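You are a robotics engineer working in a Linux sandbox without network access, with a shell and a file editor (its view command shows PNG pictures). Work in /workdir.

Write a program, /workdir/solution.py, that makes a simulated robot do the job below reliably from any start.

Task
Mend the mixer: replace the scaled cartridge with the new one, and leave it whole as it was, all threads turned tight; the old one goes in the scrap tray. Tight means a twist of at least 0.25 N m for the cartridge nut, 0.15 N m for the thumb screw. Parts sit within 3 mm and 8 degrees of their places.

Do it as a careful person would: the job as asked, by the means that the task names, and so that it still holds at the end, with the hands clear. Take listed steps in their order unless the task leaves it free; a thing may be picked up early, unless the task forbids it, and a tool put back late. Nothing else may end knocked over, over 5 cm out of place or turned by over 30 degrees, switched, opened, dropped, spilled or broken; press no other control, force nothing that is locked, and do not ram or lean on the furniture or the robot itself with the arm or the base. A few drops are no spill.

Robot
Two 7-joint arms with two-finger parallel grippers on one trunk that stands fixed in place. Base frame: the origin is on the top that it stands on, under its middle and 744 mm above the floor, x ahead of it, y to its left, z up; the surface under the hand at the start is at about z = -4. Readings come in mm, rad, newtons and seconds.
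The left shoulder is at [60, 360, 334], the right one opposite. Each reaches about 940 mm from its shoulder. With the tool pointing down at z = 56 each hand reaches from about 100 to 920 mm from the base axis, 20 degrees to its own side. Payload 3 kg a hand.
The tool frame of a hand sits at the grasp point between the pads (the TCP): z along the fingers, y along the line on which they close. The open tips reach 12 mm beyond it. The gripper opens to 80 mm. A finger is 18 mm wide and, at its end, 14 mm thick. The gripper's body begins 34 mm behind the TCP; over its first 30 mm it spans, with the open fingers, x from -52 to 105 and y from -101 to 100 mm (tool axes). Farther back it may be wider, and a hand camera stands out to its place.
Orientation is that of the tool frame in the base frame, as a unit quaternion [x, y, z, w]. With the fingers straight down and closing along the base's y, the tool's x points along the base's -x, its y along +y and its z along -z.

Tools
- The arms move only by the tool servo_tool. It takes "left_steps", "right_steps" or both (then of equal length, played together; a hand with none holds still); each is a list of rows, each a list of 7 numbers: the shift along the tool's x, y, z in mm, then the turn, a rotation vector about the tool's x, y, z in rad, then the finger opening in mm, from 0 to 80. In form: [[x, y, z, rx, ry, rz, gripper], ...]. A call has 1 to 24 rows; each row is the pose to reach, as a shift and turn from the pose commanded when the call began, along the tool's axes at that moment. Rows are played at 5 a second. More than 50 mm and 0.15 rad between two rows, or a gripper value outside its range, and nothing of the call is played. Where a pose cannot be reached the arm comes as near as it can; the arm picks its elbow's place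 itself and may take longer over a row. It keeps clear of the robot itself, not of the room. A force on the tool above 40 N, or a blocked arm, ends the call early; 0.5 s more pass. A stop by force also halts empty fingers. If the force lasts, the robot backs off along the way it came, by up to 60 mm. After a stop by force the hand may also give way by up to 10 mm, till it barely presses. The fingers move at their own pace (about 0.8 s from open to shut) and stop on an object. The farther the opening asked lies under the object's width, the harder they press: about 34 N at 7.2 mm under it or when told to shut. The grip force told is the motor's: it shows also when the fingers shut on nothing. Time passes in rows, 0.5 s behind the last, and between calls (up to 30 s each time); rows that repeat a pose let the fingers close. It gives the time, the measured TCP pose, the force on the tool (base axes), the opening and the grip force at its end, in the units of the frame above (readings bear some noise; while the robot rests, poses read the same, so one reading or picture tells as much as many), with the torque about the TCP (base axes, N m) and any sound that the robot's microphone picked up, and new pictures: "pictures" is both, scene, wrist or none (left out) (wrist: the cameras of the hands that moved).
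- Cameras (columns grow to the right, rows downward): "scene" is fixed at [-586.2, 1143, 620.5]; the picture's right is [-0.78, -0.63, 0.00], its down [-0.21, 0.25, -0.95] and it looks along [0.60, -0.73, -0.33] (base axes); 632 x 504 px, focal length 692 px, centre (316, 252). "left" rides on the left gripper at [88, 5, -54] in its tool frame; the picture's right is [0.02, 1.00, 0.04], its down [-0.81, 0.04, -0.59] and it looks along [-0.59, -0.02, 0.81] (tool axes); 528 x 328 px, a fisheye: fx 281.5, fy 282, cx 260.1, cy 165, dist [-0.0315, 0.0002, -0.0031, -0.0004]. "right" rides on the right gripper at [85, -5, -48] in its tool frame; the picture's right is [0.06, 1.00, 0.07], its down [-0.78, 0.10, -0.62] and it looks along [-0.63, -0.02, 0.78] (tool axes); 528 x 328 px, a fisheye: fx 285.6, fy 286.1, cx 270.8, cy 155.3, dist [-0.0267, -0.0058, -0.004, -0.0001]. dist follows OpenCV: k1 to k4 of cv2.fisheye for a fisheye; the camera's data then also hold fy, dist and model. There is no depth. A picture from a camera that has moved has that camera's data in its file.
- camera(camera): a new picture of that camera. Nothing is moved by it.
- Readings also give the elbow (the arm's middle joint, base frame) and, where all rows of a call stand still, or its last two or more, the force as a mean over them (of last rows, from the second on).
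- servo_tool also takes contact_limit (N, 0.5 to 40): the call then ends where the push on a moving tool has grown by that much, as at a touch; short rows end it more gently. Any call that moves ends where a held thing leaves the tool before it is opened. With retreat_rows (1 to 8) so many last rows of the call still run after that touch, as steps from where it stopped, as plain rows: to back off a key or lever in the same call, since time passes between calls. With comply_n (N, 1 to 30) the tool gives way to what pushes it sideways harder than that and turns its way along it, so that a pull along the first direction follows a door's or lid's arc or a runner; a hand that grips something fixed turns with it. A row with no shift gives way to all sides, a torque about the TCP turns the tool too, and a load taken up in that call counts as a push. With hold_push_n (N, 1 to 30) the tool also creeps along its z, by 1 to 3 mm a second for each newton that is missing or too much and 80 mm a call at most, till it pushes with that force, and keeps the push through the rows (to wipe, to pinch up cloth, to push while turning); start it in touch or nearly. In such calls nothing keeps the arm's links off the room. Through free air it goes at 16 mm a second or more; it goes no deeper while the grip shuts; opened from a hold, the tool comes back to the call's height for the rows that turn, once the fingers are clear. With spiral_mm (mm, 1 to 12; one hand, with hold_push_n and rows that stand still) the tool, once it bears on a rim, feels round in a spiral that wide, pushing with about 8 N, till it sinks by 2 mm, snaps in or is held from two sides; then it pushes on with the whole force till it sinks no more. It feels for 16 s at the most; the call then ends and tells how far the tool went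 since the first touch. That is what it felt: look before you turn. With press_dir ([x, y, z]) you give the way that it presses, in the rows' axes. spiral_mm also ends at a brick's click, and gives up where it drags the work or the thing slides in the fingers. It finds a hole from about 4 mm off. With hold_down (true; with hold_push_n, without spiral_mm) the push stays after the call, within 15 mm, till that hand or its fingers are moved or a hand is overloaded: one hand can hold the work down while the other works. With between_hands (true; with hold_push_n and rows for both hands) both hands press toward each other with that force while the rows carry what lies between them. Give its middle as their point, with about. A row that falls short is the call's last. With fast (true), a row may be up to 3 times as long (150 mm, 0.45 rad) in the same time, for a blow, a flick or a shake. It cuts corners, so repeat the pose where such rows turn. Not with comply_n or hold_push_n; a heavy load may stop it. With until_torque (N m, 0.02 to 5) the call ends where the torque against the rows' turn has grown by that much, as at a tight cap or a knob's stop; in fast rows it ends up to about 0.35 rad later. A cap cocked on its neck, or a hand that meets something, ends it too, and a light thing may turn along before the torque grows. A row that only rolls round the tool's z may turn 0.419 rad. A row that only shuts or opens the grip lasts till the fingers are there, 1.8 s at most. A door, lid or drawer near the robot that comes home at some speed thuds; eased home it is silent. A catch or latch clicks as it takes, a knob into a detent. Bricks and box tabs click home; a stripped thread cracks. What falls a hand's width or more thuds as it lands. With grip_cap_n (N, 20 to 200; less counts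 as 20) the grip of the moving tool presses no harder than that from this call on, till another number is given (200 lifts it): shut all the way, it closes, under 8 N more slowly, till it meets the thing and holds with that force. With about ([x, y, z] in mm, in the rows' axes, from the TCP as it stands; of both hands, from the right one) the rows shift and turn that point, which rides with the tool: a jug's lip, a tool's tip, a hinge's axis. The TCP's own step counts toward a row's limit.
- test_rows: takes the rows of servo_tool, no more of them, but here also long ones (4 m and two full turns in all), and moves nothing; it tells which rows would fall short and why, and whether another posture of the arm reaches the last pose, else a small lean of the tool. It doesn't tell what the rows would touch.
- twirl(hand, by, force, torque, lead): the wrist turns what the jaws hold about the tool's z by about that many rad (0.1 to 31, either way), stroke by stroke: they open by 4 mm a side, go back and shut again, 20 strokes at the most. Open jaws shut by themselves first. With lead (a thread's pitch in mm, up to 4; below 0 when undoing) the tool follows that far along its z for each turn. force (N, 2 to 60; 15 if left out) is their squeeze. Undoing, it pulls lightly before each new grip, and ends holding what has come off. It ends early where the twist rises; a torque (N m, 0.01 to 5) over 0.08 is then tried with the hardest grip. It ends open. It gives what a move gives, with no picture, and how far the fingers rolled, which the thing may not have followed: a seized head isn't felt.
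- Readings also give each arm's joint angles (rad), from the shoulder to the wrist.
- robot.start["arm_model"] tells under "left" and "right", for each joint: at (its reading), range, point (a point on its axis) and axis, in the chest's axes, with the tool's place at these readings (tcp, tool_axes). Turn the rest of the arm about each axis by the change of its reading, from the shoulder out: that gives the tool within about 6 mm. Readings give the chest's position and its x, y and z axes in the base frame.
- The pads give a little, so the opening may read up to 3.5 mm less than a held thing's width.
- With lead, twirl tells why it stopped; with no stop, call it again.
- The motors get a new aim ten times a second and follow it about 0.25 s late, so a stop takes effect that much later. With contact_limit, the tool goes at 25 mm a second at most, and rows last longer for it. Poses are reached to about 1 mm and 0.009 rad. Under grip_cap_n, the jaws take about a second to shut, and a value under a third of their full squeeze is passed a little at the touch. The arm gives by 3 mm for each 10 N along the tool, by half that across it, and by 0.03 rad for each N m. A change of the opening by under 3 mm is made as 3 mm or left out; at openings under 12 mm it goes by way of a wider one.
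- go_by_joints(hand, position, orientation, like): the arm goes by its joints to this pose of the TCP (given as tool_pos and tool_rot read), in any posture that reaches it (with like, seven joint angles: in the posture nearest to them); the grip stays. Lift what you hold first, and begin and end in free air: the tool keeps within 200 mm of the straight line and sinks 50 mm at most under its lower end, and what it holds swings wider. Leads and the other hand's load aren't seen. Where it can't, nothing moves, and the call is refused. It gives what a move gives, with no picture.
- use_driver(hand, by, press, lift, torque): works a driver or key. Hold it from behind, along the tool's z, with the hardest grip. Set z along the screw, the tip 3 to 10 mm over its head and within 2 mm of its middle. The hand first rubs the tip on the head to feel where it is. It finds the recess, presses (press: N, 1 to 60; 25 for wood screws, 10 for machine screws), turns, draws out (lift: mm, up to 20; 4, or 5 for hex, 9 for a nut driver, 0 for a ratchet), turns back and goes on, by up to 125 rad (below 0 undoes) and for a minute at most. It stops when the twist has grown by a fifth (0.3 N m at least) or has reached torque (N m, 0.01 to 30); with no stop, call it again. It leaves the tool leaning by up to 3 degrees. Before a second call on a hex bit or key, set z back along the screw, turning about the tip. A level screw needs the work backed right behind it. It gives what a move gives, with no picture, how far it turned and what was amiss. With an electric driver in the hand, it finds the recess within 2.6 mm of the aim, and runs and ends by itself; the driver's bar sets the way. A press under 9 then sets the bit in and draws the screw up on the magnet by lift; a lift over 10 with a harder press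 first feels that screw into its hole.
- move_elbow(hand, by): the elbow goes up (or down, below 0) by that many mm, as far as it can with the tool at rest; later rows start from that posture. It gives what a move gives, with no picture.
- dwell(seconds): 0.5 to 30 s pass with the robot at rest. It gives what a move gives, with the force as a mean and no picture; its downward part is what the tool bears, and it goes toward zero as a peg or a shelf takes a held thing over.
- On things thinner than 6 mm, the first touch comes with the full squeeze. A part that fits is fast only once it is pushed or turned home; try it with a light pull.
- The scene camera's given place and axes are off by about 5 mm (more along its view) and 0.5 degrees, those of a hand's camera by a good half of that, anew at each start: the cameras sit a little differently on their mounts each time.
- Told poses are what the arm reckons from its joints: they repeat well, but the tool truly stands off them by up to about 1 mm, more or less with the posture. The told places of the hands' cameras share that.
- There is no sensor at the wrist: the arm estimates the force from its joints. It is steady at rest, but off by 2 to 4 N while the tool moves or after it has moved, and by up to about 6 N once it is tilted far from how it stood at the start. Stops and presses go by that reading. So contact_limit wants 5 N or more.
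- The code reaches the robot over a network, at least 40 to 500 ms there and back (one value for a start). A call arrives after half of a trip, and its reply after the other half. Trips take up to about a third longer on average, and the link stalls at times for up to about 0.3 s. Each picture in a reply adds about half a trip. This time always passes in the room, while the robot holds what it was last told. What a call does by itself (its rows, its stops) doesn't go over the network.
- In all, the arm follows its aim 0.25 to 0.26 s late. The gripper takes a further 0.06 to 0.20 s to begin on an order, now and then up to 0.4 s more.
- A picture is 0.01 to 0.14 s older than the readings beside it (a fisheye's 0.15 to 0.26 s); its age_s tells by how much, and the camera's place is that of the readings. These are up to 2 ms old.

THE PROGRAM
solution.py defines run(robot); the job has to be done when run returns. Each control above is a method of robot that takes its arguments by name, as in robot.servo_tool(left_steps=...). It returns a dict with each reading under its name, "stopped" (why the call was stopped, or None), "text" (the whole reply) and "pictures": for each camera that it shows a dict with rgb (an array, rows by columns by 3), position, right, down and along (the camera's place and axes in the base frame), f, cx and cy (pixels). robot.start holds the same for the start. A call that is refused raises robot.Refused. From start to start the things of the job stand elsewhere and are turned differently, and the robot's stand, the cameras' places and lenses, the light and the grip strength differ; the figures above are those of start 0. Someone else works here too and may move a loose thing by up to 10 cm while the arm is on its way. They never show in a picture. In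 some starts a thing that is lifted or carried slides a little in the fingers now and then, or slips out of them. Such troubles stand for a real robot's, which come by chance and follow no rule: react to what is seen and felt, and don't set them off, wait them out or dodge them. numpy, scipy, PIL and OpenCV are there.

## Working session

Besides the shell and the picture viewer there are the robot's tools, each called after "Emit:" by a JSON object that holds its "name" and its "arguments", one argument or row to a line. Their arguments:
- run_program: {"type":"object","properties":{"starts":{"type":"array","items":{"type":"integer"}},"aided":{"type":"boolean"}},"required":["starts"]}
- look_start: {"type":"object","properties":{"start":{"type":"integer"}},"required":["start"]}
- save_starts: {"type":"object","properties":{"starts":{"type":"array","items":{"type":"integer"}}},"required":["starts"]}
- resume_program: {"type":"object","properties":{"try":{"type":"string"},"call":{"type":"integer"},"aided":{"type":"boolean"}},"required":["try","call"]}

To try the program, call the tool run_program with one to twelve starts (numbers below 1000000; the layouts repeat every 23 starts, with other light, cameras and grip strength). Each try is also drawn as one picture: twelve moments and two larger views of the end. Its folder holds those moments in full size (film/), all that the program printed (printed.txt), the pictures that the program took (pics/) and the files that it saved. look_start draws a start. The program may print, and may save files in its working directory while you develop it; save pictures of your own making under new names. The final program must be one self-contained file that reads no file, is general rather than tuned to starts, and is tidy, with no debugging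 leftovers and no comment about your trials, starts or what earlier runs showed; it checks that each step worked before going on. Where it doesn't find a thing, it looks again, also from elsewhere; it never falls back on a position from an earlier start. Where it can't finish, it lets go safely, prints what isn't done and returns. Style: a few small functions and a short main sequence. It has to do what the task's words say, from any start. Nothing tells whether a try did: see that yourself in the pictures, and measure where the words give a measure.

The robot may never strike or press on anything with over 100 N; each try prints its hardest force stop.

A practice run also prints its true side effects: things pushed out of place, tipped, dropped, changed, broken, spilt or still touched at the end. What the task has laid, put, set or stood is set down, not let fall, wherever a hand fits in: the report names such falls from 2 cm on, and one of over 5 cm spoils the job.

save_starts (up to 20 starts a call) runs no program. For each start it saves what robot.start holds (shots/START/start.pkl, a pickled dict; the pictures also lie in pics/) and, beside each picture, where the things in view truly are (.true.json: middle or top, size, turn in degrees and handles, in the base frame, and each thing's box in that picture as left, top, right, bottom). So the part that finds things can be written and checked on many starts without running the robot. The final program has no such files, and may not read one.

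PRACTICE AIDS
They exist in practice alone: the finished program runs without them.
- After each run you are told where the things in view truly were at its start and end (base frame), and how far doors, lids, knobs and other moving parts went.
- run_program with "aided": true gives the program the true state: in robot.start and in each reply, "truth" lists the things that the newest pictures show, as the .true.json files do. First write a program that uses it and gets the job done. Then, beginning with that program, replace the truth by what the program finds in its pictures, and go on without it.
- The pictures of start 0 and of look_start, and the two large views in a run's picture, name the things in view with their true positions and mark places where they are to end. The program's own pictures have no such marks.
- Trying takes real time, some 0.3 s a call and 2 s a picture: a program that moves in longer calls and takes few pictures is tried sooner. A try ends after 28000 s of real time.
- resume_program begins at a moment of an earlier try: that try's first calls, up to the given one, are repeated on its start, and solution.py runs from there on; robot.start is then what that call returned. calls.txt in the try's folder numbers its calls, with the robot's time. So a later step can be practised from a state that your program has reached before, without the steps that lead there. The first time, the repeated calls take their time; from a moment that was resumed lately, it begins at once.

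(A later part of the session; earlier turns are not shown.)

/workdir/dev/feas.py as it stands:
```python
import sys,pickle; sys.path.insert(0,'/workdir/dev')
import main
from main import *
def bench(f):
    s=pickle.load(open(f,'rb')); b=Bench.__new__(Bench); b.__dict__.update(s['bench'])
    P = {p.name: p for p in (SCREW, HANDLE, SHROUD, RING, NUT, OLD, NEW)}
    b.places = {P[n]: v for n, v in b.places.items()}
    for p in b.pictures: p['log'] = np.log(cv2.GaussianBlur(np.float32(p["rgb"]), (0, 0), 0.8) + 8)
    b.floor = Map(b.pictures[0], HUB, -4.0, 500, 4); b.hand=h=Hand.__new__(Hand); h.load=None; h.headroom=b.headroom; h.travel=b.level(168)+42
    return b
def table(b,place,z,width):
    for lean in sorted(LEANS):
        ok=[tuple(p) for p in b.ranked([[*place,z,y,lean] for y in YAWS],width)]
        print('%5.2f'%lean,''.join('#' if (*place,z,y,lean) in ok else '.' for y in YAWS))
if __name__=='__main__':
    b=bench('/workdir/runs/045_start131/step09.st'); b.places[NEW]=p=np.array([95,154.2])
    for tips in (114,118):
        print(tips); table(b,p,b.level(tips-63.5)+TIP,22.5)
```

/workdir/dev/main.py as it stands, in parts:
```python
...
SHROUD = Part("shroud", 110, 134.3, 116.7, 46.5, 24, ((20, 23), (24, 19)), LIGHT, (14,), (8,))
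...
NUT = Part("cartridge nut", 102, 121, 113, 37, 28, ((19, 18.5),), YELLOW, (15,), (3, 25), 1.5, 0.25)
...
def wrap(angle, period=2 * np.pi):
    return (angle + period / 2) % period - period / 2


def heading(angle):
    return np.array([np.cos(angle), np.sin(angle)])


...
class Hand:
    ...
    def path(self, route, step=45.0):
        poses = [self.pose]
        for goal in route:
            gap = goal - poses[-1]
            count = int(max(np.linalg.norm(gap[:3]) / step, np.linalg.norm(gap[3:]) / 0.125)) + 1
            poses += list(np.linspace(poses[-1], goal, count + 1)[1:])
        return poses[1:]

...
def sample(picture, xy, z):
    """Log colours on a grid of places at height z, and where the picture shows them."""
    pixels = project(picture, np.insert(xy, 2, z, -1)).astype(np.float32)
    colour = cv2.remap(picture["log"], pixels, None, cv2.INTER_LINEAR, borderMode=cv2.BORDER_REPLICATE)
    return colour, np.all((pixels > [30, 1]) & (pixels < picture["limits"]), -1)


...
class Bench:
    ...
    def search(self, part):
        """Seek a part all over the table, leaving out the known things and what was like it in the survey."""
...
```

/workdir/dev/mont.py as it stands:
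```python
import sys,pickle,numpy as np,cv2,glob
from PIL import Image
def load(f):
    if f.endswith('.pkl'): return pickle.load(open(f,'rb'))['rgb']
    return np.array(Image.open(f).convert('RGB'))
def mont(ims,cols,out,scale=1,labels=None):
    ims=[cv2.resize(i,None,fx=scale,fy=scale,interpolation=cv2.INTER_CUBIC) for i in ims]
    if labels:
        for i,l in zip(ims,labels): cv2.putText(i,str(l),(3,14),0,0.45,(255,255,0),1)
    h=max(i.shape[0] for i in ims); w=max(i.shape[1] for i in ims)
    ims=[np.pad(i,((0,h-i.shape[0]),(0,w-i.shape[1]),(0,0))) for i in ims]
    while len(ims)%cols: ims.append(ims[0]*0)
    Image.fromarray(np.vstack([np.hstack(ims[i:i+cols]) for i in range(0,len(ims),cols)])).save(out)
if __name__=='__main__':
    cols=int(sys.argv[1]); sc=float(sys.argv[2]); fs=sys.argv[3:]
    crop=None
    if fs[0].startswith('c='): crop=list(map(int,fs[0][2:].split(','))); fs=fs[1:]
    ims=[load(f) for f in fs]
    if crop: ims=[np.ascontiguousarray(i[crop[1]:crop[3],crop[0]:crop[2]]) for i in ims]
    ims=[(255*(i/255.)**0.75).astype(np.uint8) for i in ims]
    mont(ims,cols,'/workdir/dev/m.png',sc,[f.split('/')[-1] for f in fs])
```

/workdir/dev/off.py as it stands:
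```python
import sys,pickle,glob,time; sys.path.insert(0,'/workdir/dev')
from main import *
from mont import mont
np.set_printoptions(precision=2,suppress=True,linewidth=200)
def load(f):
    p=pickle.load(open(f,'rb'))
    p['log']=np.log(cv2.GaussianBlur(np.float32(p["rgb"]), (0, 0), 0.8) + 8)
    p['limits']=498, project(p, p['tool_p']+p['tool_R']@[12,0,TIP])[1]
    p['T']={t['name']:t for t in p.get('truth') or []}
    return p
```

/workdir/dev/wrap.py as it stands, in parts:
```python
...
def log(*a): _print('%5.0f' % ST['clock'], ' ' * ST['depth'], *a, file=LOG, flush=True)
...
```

```bash
cd /workdir && for d in runs/064_*; do echo == $d; grep -hE "STATE|TROUBLE|LIE|Error|leant" $d/log.txt | sed 's/  */ /g' | sed 's/\(STATE.*\(True\|False\)\).*/\1/' | cut -c1-100; done
```

```text
== runs/064_start238
 395 LIE 11 nut way 1.26 err -3.14 [429.0 -180.0] [430.0, -176.0, 17.0] 90
 439 STATE 0 cartridge nut True
 457 NOTE ['the right forearm leant on something, up to 111 N']
 457 TROUBLE in approach stopped in row 3 (right hand): the arm was blocked (forearm on something ou
 460 NOTE ['the right forearm leant on something, up to 9 N']
 464 NOTE ['the right forearm leant on something, up to 35 N']
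 465 NOTE ['the right forearm leant on something, up to 19 N']
 467 NOTE ['the right forearm leant on something, up to 17 N']
 483 TROUBLE in shut_on the fingers did not find the part [429.8 -161.5 28.2 2.00 0.97] open 5.6 cal
 539 TROUBLE in search it is not in sight [249.2 165.1 385.2 0.00 0.50] open 79.9 call 409 
 548 LIE 17 shroud way 0.26 err 0.00 [335.0 -113.0] [334.0, -113.0, 22.0] 90
 587 STATE 0 shroud True
 622 LIE 19 shroud way -1.34 err 3.12 [336.0 -98.0] [338.0, -105.0, 22.0] 90
 660 STATE 1 shroud True
 696 LIE 21 shroud way -1.34 err -0.02 [346.0 -103.0] [346.0, -102.0, 22.0] 90
 734 STATE 2 shroud True
== runs/064_start239
 447 LIE 11 nut way 0.86 err 3.12 [378.0 -186.0] [381.0, -183.0, 13.0] 90
 494 STATE 0 cartridge nut True
 542 LIE 13 nut way 2.34 err 3.10 [411.0 -181.0] [408.0, -178.0, 13.0] 90
 591 STATE 1 cartridge nut True
 639 LIE 15 nut way 2.34 err 3.10 [407.0 -182.0] [404.0, -179.0, 13.0] 90
 686 STATE 2 cartridge nut True
 697 TROUBLE in straddle the fingers met something [371.3 -68.0 29.4 1.81 0.96] open 60.0 call 464 
== runs/064_start257
 476 LIE 11 nut way -1.54 err 0.03 [460.0 73.0] [459.0, 75.0, 10.0] 90
 519 STATE 0 cartridge nut True
 531 TROUBLE in approach the held thing left the tool [467.1 57.0 45.4 3.38 0.96] open 0.0 call 410 
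 534 TROUBLE in lower the held thing left the tool [466.5 57.3 24.5 3.39 0.96] open 0.0 call 411 
 628 LIE 17 nut way -1.74 err 0.02 [468.0 69.0] [468.0, 71.0, 10.0] 90
 671 STATE 0 cartridge nut True
 685 TROUBLE in approach the held thing left the tool [466.5 56.7 35.8 3.02 0.67] open 0.0 call 529 
 689 TROUBLE in lower the held thing left the tool [466.5 56.4 6.00 3.02 0.67] open 0.0 call 530 
 721 TROUBLE in shut_on the fingers did not find the part [469.4 57.6 15.8 3.40 0.97] open 0.0 call 
 784 TROUBLE in search it is not in sight [256.0 166.0 384.8 0.00 0.50] open 80.0 call 606 
 794 LIE 23 shroud way -0.94 err -3.09 [350.0 55.0] [356.0, 50.0, 15.0] 90
 842 STATE 0 shroud True
 878 LIE 26 shroud way -0.94 err -3.09 [348.0 57.0] [354.0, 52.0, 15.0] 90
 926 STATE 1 shroud True
 962 LIE 29 shroud way -0.94 err -0.00 [355.0 49.0] [356.0, 52.0, 15.0] 90
 1006 STATE 2 shroud True
== runs/064_start264
 426 LIE 11 nut way 0.46 err 3.10 [342.0 -100.0] [346.0, -99.0, 10.0] 90
 470 STATE 0 cartridge nut True
 511 LIE 13 nut way 0.46 err 3.10 [348.0 -106.0] [351.0, -104.0, 10.0] 90
 554 STATE 1 cartridge nut True
 599 LIE 15 nut way 0.66 err 3.11 [347.0 -108.0] [350.0, -106.0, 10.0] 90
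 641 STATE 2 cartridge nut True
 697 TROUBLE in search it is not in sight [251.9 174.0 380.0 0.00 0.50] open 79.4 call 551 
 707 LIE 21 shroud way -0.55 err 3.11 [359.0 17.0] [365.0, 12.0, 14.0] 90
 741 STATE 0 shroud True
 777 LIE 23 shroud way -0.74 err 0.01 [361.0 12.0] [361.0, 12.0, 14.0] 90
 818 STATE 1 shroud True
 856 LIE 26 shroud way -0.74 err 0.01 [367.0 16.0] [366.0, 15.0, 14.0] 90
 894 STATE 2 shroud True
== runs/064_start271
 517 LIE 12 nut way 2.34 err 3.10 [458.0 -147.0] [455.0, -145.0, 9.0] 90
 565 STATE 0 cartridge nut True
 617 LIE 14 nut way 1.06 err 3.13 [436.0 -146.0] [438.0, -143.0, 9.0] 90
 672 STATE 1 cartridge nut True
 722 LIE 16 nut way 1.06 err 3.13 [438.0 -147.0] [440.0, -144.0, 9.0] 90
 743 TROUBLE in approach the held thing left the tool [444.9 -136.4 34.0 4.02 -0.31] open 0.0 call 4
 747 TROUBLE in lower the held thing left the tool [444.6 -135.9 4.90 4.02 -0.31] open 0.0 call 452 
 782 TROUBLE in shut_on the fingers did not find the part [441.7 -142.0 20.5 2.20 0.97] open 5.4 cal
 860 TROUBLE in search it is not in sight [249.3 165.6 384.0 0.00 0.50] open 80.0 call 524 
 873 LIE 21 shroud way -1.34 err 0.03 [352.0 -95.0] [352.0, -94.0, 13.0] 90
 920 STATE 0 shroud True
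 965 LIE 23 shroud way -0.94 err 3.14 [334.0 -97.0] [338.0, -102.0, 13.0] 90
 1014 STATE 1 shroud True
 1057 LIE 25 shroud way -0.94 err 3.14 [328.0 -100.0] [332.0, -105.0, 13.0] 90
 1110 STATE 2 shroud True
== runs/064_start273
 504 LIE 11 nut way -1.94 err 0.00 [465.0 152.0] [466.0, 154.0, 16.0] 90
 560 STATE 0 cartridge nut True
 606 LIE 13 nut way -1.74 err -3.13 [464.0 158.0] [464.0, 154.0, 16.0] 90
 636 TROUBLE in approach a pose is out of reach [467.2 139.9 41.0 3.92 0.76] open 35.9 call 433 
 639 TROUBLE in lower a pose is out of reach [467.2 140.6 22.1 3.92 0.76] open 35.9 call 434 
 668 TROUBLE in approach no way to reach it [300.1 19.9 330.0 2.00 -0.00] open 51.9 call 515 row 10,
 759 TROUBLE in search it is not in sight [250.3 168.0 387.1 0.00 0.50] open 79.8 call 577 
 775 LIE 18 shroud way 2.94 err 3.13 [408.0 215.0] [401.0, 217.0, 21.0] 90
 838 STATE 0 shroud True
 891 LIE 21 shroud way -2.74 err 0.02 [396.0 233.0] [398.0, 233.0, 21.0] 90
 946 STATE 1 shroud True
 995 LIE 23 shroud way -1.55 err -3.11 [389.0 236.0] [390.0, 229.0, 21.0] 90
 1044 STATE 2 shroud True
```

```bash
cd /workdir && grep -B2 -A3 "111 N" runs/064_start238/log.txt | sed 's/  */ /g' | cut -c1-200; cat > /tmp/e.py <<'E'
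import sys,re; sys.path.insert(0,'/workdir/dev')
from off import *
from feas import bench
def cases():
  for d in sorted(glob.glob('/workdir/runs/064_*')):
    for l in open(d+'/log.txt'):
        m=re.search(r'LIE (\d+) (\w+) way (\S+) err (\S+) \[(\S+) (\S+)\]',l)
        if not m: continue
        n=int(m[1]); part=NUT if m[2]=='nut' else SHROUD; way=float(m[3]); err=float(m[4])
        b=bench(d+'/lie%03d.st'%n); p=load(glob.glob(d+'/p%03d_*.pkl'%n)[0]); p['position']=p['position']+p['tool_R']@p['mount_error']
        c=np.array([float(m[5]),float(m[6])])-heading(way+err)*part.height/6*b.scale
        yield d,b,p,part,c,way+wrap(err,np.pi)
if __name__=='__main__':
  ims={NUT:[],SHROUD:[]}
  for d,b,p,part,c,way in cases():
    a,s=np.mgrid[18:-18:-.25,-28:28:.25]*b.scale; R=part.width/2*b.scale
    col,_=sample(p,c+a[...,None]*heading(way)+s[...,None]*heading(way+np.pi/2),b.table+R+np.sqrt((R*R-s*s).clip(0)))
    ims[part].append((255*((np.exp(col)-8).clip(0,255)/255)**.7).astype(np.uint8))
  b=bench('/workdir/runs/064_start238/step08.st')
  mont(ims[NUT]+ims[SHROUD]+[cv2.resize(np.dstack([b.bare[::-1,::-1]]*3).astype(np.uint8)*200,(144,144))],7,'/workdir/dev/m.png',1)
E
python /tmp/e.py
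```

```text
 439 STATE 0 cartridge nut True [420.0 -117.3 73.0 2.00 0.50]
 457 STOP stopped in row 3 (right hand): the arm was blocked (forearm on something outside); the commanded pose is now the measure
 457 NOTE ['the right forearm leant on something, up to 111 N']
 457 TROUBLE in approach stopped in row 3 (right hand): the arm was blocked (forearm on something outside [429.5 -161.6 42.2 3.70 -0.01] open 34.6 call 342 
 460 NOTE ['the right forearm leant on something, up to 9 N']
 462 lower -> 7.63 
```

View /workdir/dev/m.png

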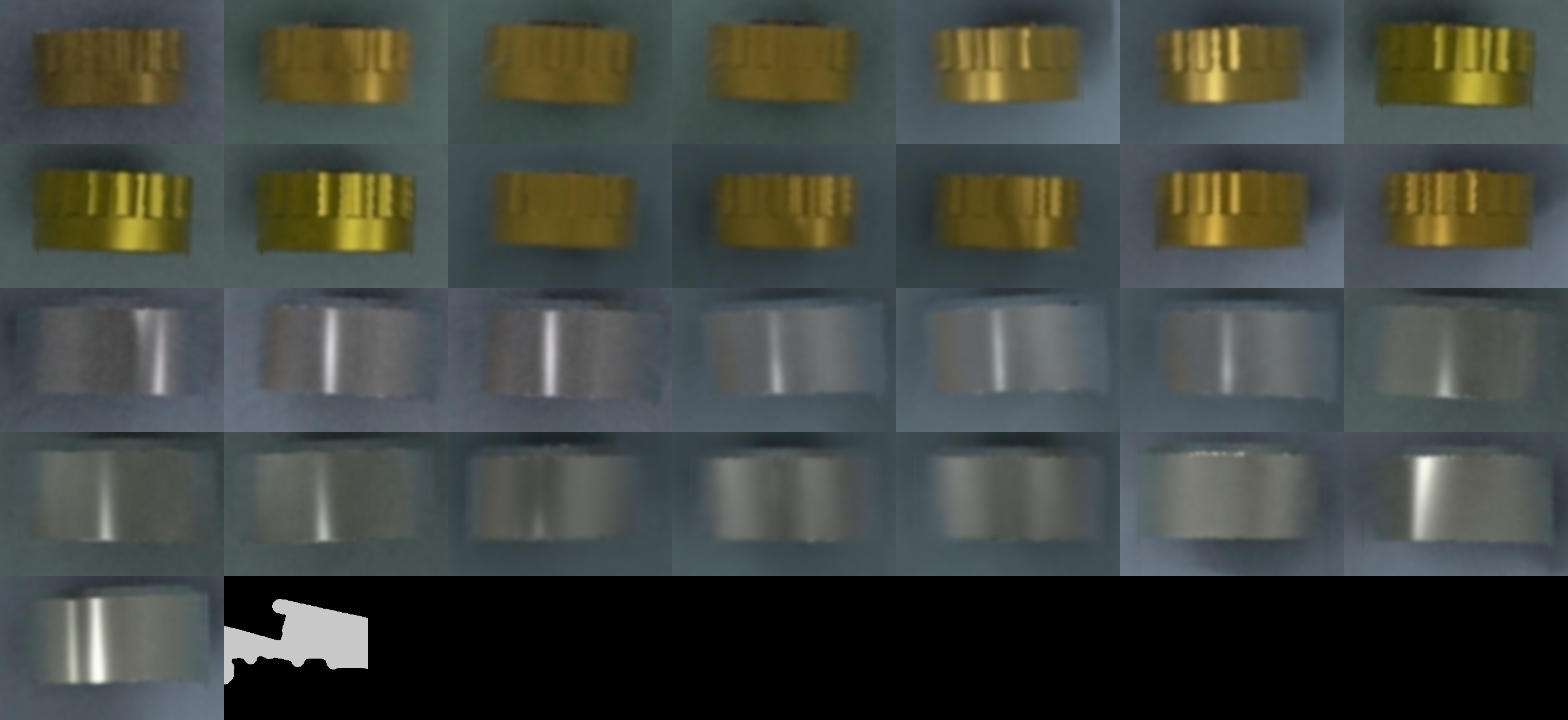

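```bash
cd /workdir; wc -l dev/main.py; sed -n 1,430p dev/main.py
```

```text
849 dev/main.py
"""Mend the mixer: strip it, scrap the scaled cartridge, fit the new one and build it up again.

The right hand does the work. A pose is (x, y, z, yaw, lean): the yaw is about the vertical, the
lean about the line on which the fingers close. Lengths are in mm.
"""
import re
from contextlib import suppress
from dataclasses import dataclass, replace

import cv2
import numpy as np
from scipy import ndimage, signal
from scipy.spatial.transform import Rotation

TIP = 12.0                          # from the TCP to the fingertips
SLACK = 16.0                        # by how much the open jaws are wider than a part
HUB = np.array([300.0, 20.0])       # a place before the robot where the hand can turn freely
RIGHT_BASE, LEFT_BASE = np.array([60.0, -360.0]), np.array([60.0, 360.0])
STRETCH = 380.0                     # with the wrist nearer to its base than this, the elbow swings out
YAWS = np.arange(-0.8, 4.5, 0.2)    # what the wrist can turn through
LEANS = 0, -0.35, 0.45, -0.6, 0.7, -0.85
WORK_YAW = 2.0                      # keeps the hand's body and camera off the left arm
LOOK_LEAN = 0.5                     # brings what is under the camera into its view
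SURVEY = [((400, 170, 470), 2.8), ((400, 0, 470), np.pi / 2), ((200, -30, 470), 0.0), ((200, 170, 470), 0.0)]
SECTIONS = (-20, 20, 101, -34), (65, 105, 30, -34), (-52, 65, 25, -46), (-32, 32, 101, -90), (-52, 105, 45, -150)
BODY = np.array([(x, y, z) for back, front, side, z in SECTIONS
                 for x in np.linspace(back, front, 5) for y in np.linspace(-side, side, 11)])
FINGER = np.array([(x, y, z) for x in (-9, 0, 9) for y, z in ((0, TIP), (14, TIP), (16, -8), (35, -28))])

LIGHT, RED, YELLOW, BLUE = (1 / 3, 1 / 3, 1 / 3), (1, -1, 0), (0.5, 0.5, -1), (-1, 0, 1)


@dataclass(frozen=True)
class Part:
    """A part at the mixer's nominal size; heights are over the table, with the part fitted."""
    name: str
    foot: float
    top: float
    tips: float         # how far down the fingertips reach to grip it
    width: float        # between the fingers
    core: float         # opening at which the fingertips bear on its top
    shape: tuple        # from the foot up: the heights at which its radius changes, with that radius
    tint: tuple         # the colour in which it stands out
    on: tuple           # radii at which it shows that colour from above
    off: tuple          # radii at which it does not
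    pitch: float = 0.0
    tight: float = 0.0

    @property
    def height(self):
        return self.top - self.foot


CARTRIDGE = (39, 17.5), (65, 11.5), (86, 9)
SCREW = Part("thumb screw", 141.5, 168.3, 158.3, 21, 0, ((27, 11),), LIGHT, (0, 4, 7), (15,), 0.8, 0.15)
HANDLE = Part("handle", 134.5, 154.5, 136.5, 41, 28, ((20, 21), (34, 11)), LIGHT, (0, 4, 8), (16,))
SHROUD = Part("shroud", 110, 134.3, 116.7, 46.5, 24, ((20, 23), (24, 19)), LIGHT, (14,), (8,))
RING = Part("limiter ring", 121, 130, 122.2, 32, 26, ((9, 16),), RED, (14,), (5, 22))
NUT = Part("cartridge nut", 102, 121, 113, 37, 28, ((19, 18.5),), YELLOW, (15,), (3, 25), 1.5, 0.25)
OLD = Part("scaled cartridge", 63.5, 149.5, 114, 22.5, 0, CARTRIDGE, RED, (10.5,), (20,))
NEW = Part("new cartridge", 63.5, 149.5, 131, 9, 0, CARTRIDGE, BLUE, (10.5,), (3.5, 22))
PARTS = HANDLE, SHROUD, RING, NUT, OLD, NEW
RIM, SPOUT, THREAD_TURNS = 110.0, (55.0, 85.0), 3.6


class Trouble(Exception):
    """A step did not work."""


def wrap(angle, period=2 * np.pi):
    return (angle + period / 2) % period - period / 2


def heading(angle):
    return np.array([np.cos(angle), np.sin(angle)])


def turn(vector):
    return Rotation.from_rotvec(vector).as_matrix()


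def tool_axes(yaw, lean=0.0):
    return turn([0, 0, yaw]) @ np.diag([-1.0, 1.0, -1.0]) @ turn([0, lean, 0])


def raised(pose, by):
    return pose + np.array([0, 0, by, 0, 0])


def backed(pose, height):
    """The pose drawn back up to a height, about along the fingers."""
    along = tool_axes(pose[3], np.clip(pose[4], -0.6, 0.6))[:, 2]
    return pose + np.array([*along * max(height - pose[2], 0) / along[2], 0, 0])


def wrist_from(place, pose):
    return np.linalg.norm(pose[:2] - 220 * tool_axes(*pose[3:])[:2, 2] - place)


def swing(robot, hand, place, z, yaw, joints):
    """Take a hand, fingers down, to a pose in the posture that is nearest to the joint angles."""
    return robot.go_by_joints(hand=hand, position=[*place.tolist(), z], like=np.array(joints).tolist(),
                              orientation=Rotation.from_matrix(tool_axes(yaw)).as_quat().tolist())


class Hand:
    """Moves the right hand and keeps track of the pose that it was last told."""

    def __init__(self, robot):
        self.robot, self.reply = robot, robot.start
        self.grip = min(80.0, float(self.read("opening")))
        self.held = 0.0         # the width of what it grips
        self.load = None        # the part that it carries
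        self.hang = 0.0         # how far that part reaches under the TCP
        self.travel = 235.0     # a height at which the empty hand clears the work
        self.headroom = None    # gives the least height at which it clears the work with its load
        self.resync()
        self.way_in = self.pose

    def read(self, name):
        return np.array(self.reply["right_" + name], float)

    @property
    def pos(self):
        return self.read("tool_pos")

    @property
    def axes(self):
        return Rotation.from_quat(self.read("tool_rot")).as_matrix()

    def resync(self):
        self.aim, self.aim_axes = self.pos, self.axes
        near = 1.0 - self.read("joint angles")[6]
        yaw = near + wrap(np.arctan2(-self.axes[0, 1], self.axes[1, 1]) - near)
        along = tool_axes(yaw).T @ self.axes[:, 2]
        self.pose = np.array([*self.pos, yaw, np.arctan2(along[0], along[2])])

    def path(self, route, step=45.0):
        poses = [self.pose]
        for goal in route:
            gap = goal - poses[-1]
            count = int(max(np.linalg.norm(gap[:3]) / step, np.linalg.norm(gap[3:]) / 0.125)) + 1
            poses += list(np.linspace(poses[-1], goal, count + 1)[1:])
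        return poses[1:]

    def rows(self, poses):
        rows = [np.zeros(7)]
        for pose in poses:
            spin = Rotation.from_matrix(self.aim_axes.T @ tool_axes(*pose[3:])).as_rotvec()
            if np.linalg.norm(spin - rows[-1][3:6]) > np.pi:
                spin *= 1 - 2 * np.pi / np.linalg.norm(spin)
            rows.append([*self.aim_axes.T @ (pose[:3] - self.aim), *spin, self.grip])
        return np.array(rows[1:]).tolist()

    def play(self, rows, **limits):
        """Play rows; tell whether one of the limits stopped them."""
        self.reply = self.robot.servo_tool(right_steps=rows, **limits)
        why = self.reply["stopped"] or ("a pose is out of reach" if "out of reach" in self.reply["text"] else "")
        if self.read("opening") < self.held - 3:
            why = "the held thing left the tool"
        if why:
            self.resync()
            if not limits or re.search("left the tool|out of reach", why):
                raise Trouble(why)
        else:
            self.aim = self.aim + self.aim_axes @ rows[-1][:3]
            self.aim_axes = self.aim_axes @ turn(rows[-1][3:6])
        return bool(why)

    def move(self, *route, step=45.0, **limits):
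        """Go through the poses or until a touch; after a move in free air, the measured pose trims the aim."""
        poses = self.path(route, step)
        while poses:
            tilted = [tool_axes(*pose[3:])[:, 2] @ self.aim_axes[:, 2] < np.cos(0.15) for pose in poses[:23]]
            count = [*tilted, True].index(True) + 1
            now, poses = poses[:count], poses[count:]
            if self.play(self.rows(now), **limits):
                return
            self.pose = now[-1]
            if limits and self.pos[2] > self.pose[2] + 1.5:
                return self.rise(self.pos[2] - self.pose[2])
            if any(tilted):
                self.mind_elbow()
        if step > 10:
            slant = Rotation.from_matrix(self.axes @ self.aim_axes.T).as_rotvec()
            self.aim, self.aim_axes = self.aim + 0.3 * (self.pos - self.aim), turn(0.3 * slant) @ self.aim_axes

    def mind_elbow(self):
        """Raise the elbow again if tilting the hand has swung it out toward the wall."""
        (x, y), elbow = self.pos[:2] - RIGHT_BASE, self.read("elbow")[:2] - RIGHT_BASE
        if elbow @ [y, -x] > 70 * np.hypot(x, y):
            self.reply = self.robot.move_elbow(hand="right", by=200)

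    def rise(self, by):
        self.move(raised(self.pose, by), step=8)

    def lower(self, pose, force=8.0):
        """Come down on a pose until something bears the hand, also at a harder push; tell how far over it that is."""
        for more in (0, 4, 4, 4):
            before = self.pos[2]
            self.move(raised(pose, -6 - 0.3 * force), step=min(2, 45 / force), contact_limit=min(force + more, 31))
            if self.pos[2] < pose[2] + 1.5 or (more and self.pos[2] > before - 1):
                break
        return self.pos[2] - pose[2]

    def roll(self, yaw, pace=0.41, **limits):
        by = self.pose[3] - yaw
        count = min(int(abs(by) / pace) + 1, 24)
        if not self.play([[0, 0, 0, 0, 0, by * (k + 1) / count, self.grip] for k in range(count)], **limits):
            self.pose = np.array([*self.pose[:3], yaw, self.pose[4]])

    def jaws(self, opening, squeeze=200):
        self.grip, self.held = min(float(opening), 80.0), 0.0
        for _ in range(3):
            if not self.play([[0, 0, 0, 0, 0, 0, self.grip]] * 2, grip_cap_n=squeeze):
                break
        return float(self.read("opening"))

    def reachable(self, poses):
        """How many of the poses the arm reaches one after the other."""
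        short = re.search(r"short: row (\d+)", self.robot.test_rows(right_steps=self.rows(poses))["text"])
        return int(short.group(1)) - 1 if short else len(poses)

    def roll_range(self, pose):
        """The lowest and the highest yaw that the hand reaches at a pose and a little over and under it."""
        ends = []
        for way in (-1, 1):
            yaws = WORK_YAW + way * np.linspace(0, 2.2, 16)
            count = min(self.reachable([np.array([*raised(pose, by)[:3], yaw, 0]) for yaw in yaws]) for by in (-4, 9))
            ends.append(yaws[max(count - 2, 0)])
        return ends

    def routes(self, goal):
        """Ways to a pose, the plainest first: high over the work, or with a load as low as there is room."""
        near = np.linalg.norm(goal[:2] - self.pose[:2]) < 8 and abs(goal[4] - self.pose[4]) < 0.05
        height = max(goal[2], self.pose[2]) if near else self.travel
        high, low = ([backed(pose, height - less) for pose in (self.pose, goal)] for less in (0, 22))
        hub = [np.array([*HUB, *pose[2:]]) for pose in high]
        detours = [[], hub, [raised(self.way_in, high[0][2] - self.way_in[2]), hub[1]]]
        if self.load:
            halfway = np.array([*(self.pose + goal)[:3] / 2, *max(self.pose, goal, key=self.headroom)[3:]])
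            return (self.skim([*way, goal]) for way in [[halfway], *detours])
        ways = [high] if near else [*([high[0], *way, high[1]] for way in detours), low]
        return [np.repeat(way, 2, 0) for way in ways]

    def skim(self, way):
        """A route that draws the load gently up and takes it along a way just clear of things."""
        level = self.path([raised(pose, self.pose[2] - pose[2]) for pose in (self.pose, *way)])
        poses = [raised(pose, self.headroom(pose) - pose[2]) for pose in level]
        draw = [raised(self.pose, by) for by in (1, 3, 7, 14, 26, 44) if by < poses[0][2] - self.pose[2] - 6]
        return [*draw, *poses, poses[-1]]

    def plan(self, poses, over, margins):
        """The first pose that is within reach with the widest of the margins, and a route to a point over it."""
        for margin in margins:
            for pose in np.array(poses, float):
                spare = [pose + [*margin * heading(k * np.pi / 2), -6, 0.05 * (-1) ** k, 0] for k in range(4)]
                for route in self.routes(raised(pose, over)):
                    path = self.path([*route, raised(pose, over)])
                    stretch = [wrist_from(RIGHT_BASE, step) for step in path]
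                    if min(stretch) < min(STRETCH, stretch[0], stretch[-1]) - 40:
                        continue
                    trial = path[::-(len(path) // 20 + 1)][::-1] + spare
                    missed = len(trial) - self.reachable(trial)
                    if not missed:
                        return pose, route
                    if missed <= len(spare):
                        break
        return None

    def unwind(self):
        """Bring the arm back to its plain posture, in which it is free to move and the elbow stays off the wall."""
        with suppress(Trouble):
            self.move(backed(self.pose, self.travel - 22))
        self.reply = swing(self.robot, "right", HUB, 330, WORK_YAW, [1, -0.2, 0, 2.3, 0, 1, 1 - WORK_YAW])
        self.resync()

    def approach(self, poses, over=0.0, margins=(20, 1)):
        """Travel to a point over the first pose that is well within reach; give that pose."""
        wound = np.any(abs(self.read("joint angles")[[2, 4]]) > [0.9, 1.8])
        plan = (self.held or not wound) and self.plan(poses, over, margins)
        if len(poses) and not (plan or self.held):
            self.unwind()
            plan = self.plan(poses, over, margins)
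        if not plan:
            raise Trouble("no way to reach it")
        pose, route = plan
        self.way_in = route[-3]
        self.move(*route, raised(pose, over))
        return pose


def project(picture, points):
    """Fisheye pixels of points in the base frame."""
    ray = (points - picture["position"]) @ np.array([picture[k] for k in ("right", "down", "along")]).T
    aside = np.linalg.norm(ray[..., :2], axis=-1, keepdims=True) + 1e-9
    angle = np.arctan2(aside, ray[..., 2:])
    angle = angle * np.polyval([*picture["dist"][::-1], 1.0], angle ** 2)
    return ray[..., :2] / aside * angle * [picture["f"], picture["fy"]] + [picture["cx"], picture["cy"]]


def sample(picture, xy, z):
    """Log colours on a grid of places at height z, and where the picture shows them."""
    pixels = project(picture, np.insert(xy, 2, z, -1)).astype(np.float32)
    colour = cv2.remap(picture["log"], pixels, None, cv2.INTER_LINEAR, borderMode=cv2.BORDER_REPLICATE)
    return colour, np.all((pixels > [30, 1]) & (pixels < picture["limits"]), -1)


class Map:
    """A picture laid out on a level square; rows run along x, columns along y."""

    def __init__(self, picture, centre, z, half, step):
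        ticks = np.arange(-round(half / step), round(half / step) + 1) * float(step)
        self.step, self.z, self.eye = step, z, picture["position"]
        self.xy = np.stack(np.meshgrid(centre[0] + ticks, centre[1] + ticks, indexing="ij"), -1)
        self.colour, self.shown = sample(picture, self.xy, z)

    def away(self, place):
        return np.hypot(self.xy[:, :1, 0] - place[0], self.xy[:1, :, 1] - place[1])

    def behind(self, place, radius, z):
        """The cells that a level disc at height z hides."""
        gain = (self.eye[2] - self.z) / (self.eye[2] - z)
        return self.away(self.eye[:2] + gain * (place - self.eye[:2])) < gain * radius

    def circles(self, radii):
        n = int(max(radii) / self.step) + 1
        radius = np.hypot(*np.mgrid[-n:n + 1, -n:n + 1])
        return np.uint8(np.any([abs(radius - r / self.step) <= 0.5 for r in radii], 0))

    def slopes(self, blur):
        smooth = cv2.GaussianBlur(self.colour, (0, 0), blur / self.step)
        return np.dstack(np.gradient(smooth, self.step, axis=(0, 1)))

    def depth(self, mask):
        """Distance of each cell from the nearest one outside the mask."""
        return ndimage.distance_transform_edt(mask) * self.step

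    def peak(self, score):
        best = np.argmax(score)
        return float(score.flat[best]), self.xy.reshape(-1, 2)[best]


def best(matches):
    """The place of the match with the highest score."""
    return max(matches, key=lambda match: match[0])[1]


def round_contrast(view, part, scale):
    """By what contrast each place looks like the middle of the part's top."""
    tint = view.colour @ np.float32(part.tint)
    contrast = (cv2.erode(tint, view.circles(np.multiply(part.on, scale)))
                - cv2.dilate(tint, view.circles(np.multiply(part.off, scale))))
    return contrast * (view.depth(np.pad(view.shown[1:-1, 1:-1], 1)) > max(part.on + part.off))


def middle(picture, place, z, radius):
    """The point near a place about which the edges within the radius are symmetric."""
    view = Map(picture, place, z, radius + 2, 0.25)
    edges = view.slopes(0.5) * np.clip(radius + 1 - view.away(place), 0, 1)[..., None]
    mirrored = -signal.fftconvolve(edges, edges, mode="same", axes=(0, 1)).sum(-1)
    return (place + view.peak(mirrored * (view.away(place) < 8))[1]) / 2


def bar_angle(picture, place, z, length, half_width):
    """The direction of a bar that runs through a place, from its two mirrored edges."""
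    along, across = np.meshgrid(np.linspace(*length, 20), np.linspace(*half_width, 12), indexing="ij")

    def edge(angle, side):
        xy = place + along[..., None] * heading(angle) + side * across[..., None] * heading(angle + np.pi / 2)
        colour, shown = sample(picture, xy, z)
        return (np.diff(colour, axis=1) * shown[:, 1:, None]).mean(0)

    return max(np.radians(np.arange(0, 360, 0.5)), key=lambda a: (edge(a, 1) * edge(a, -1)).sum())


class Bench:
    """Looks for things and keeps what is known of the table."""

    def __init__(self, hand):
        self.hand, hand.headroom = hand, self.headroom
        self.mount_error = np.zeros(3)
        self.mount = hand.axes.T @ (self.picture()["position"] - hand.pos)
        self.table, self.scale, self.lever = -4.0, 1.0, np.pi
        self.axis = self.tray = None
        self.places = {}        # of the parts that are off the mixer

    def level(self, height):
        return self.table + height * self.scale

    def picture(self):
        hand = self.hand
        picture = dict(hand.robot.camera(camera="right")["pictures"]["right"])
        picture["position"] = picture["position"] + hand.axes @ self.mount_error
        picture["log"] = np.log(cv2.GaussianBlur(np.float32(picture["rgb"]), (0, 0), 0.8) + 8)
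        fingertips = project(picture, hand.pos + hand.axes @ [12, 0, TIP])[1]
        picture["limits"], picture["hand"] = (picture["rgb"].shape[1] - 30, fingertips), hand.axes
        return picture

    def look(self, point, yaw=None):
        """A picture with the camera at a point, or as little over it as will do."""
        poses = [[*np.add(point, [0, 0, up]) - tool_axes(y, LOOK_LEAN) @ self.mount, y, LOOK_LEAN]
                 for up in (0, 60, 120) for y in (YAWS[:-5:2] if yaw is None else [yaw])]
        self.hand.approach(self.ranked(poses) if yaw is None else poses, margins=[10])
        self.hand.jaws(80)
        return self.picture()

    def survey(self):
        """Map the bare table, and find the tray and roughly the mixer and the new cartridge."""
        self.pictures = [self.look(*view) for view in SURVEY]
        views = [Map(picture, HUB, self.table, 500, 4) for picture in self.pictures]
        self.floor = floor = views[0]
        clear = np.max([v.depth(v.shown & (abs(v.slopes(3)).max(-1) < 0.012)) for v in views], 0)
        patches = ndimage.label(clear > 40)[0]
        self.bare = floor.depth(patches != np.bincount(patches[(patches > 0) & (floor.away(HUB) < 200)]).argmax()) < 45
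        self.colour = np.median(floor.colour[self.bare & floor.shown], 0)
        self.tray = best(map(self.tray_match, self.pictures))
        views = [Map(p, p["position"], self.level(SCREW.top), 300, 1.5) for p in self.pictures]
        self.axis = best(view.peak(round_contrast(view, SCREW, 1.0)) for view in views)
        self.places[NEW] = best(view.peak(score) for view, score in (self.likeness(p, NEW) for p in self.pictures))

    def likeness(self, picture, part, known=()):
        """A map of the table, and how like a part each place is: in colour, or in shape if the part is grey."""
        view = Map(picture, HUB, self.level(min(part.height, 20) + 12 * (part is HANDLE)), 480, 1.5)
        for place, radius, foot, top in known:
            for z in np.linspace(foot, top, 4):
                view.shown &= ~view.behind(place, radius + 8, z)
        if part.tint == LIGHT:
            return view, round_contrast(view, part, self.scale)
        return view, ndimage.gaussian_filter(self.tint(view, part), 6 / view.step)
```

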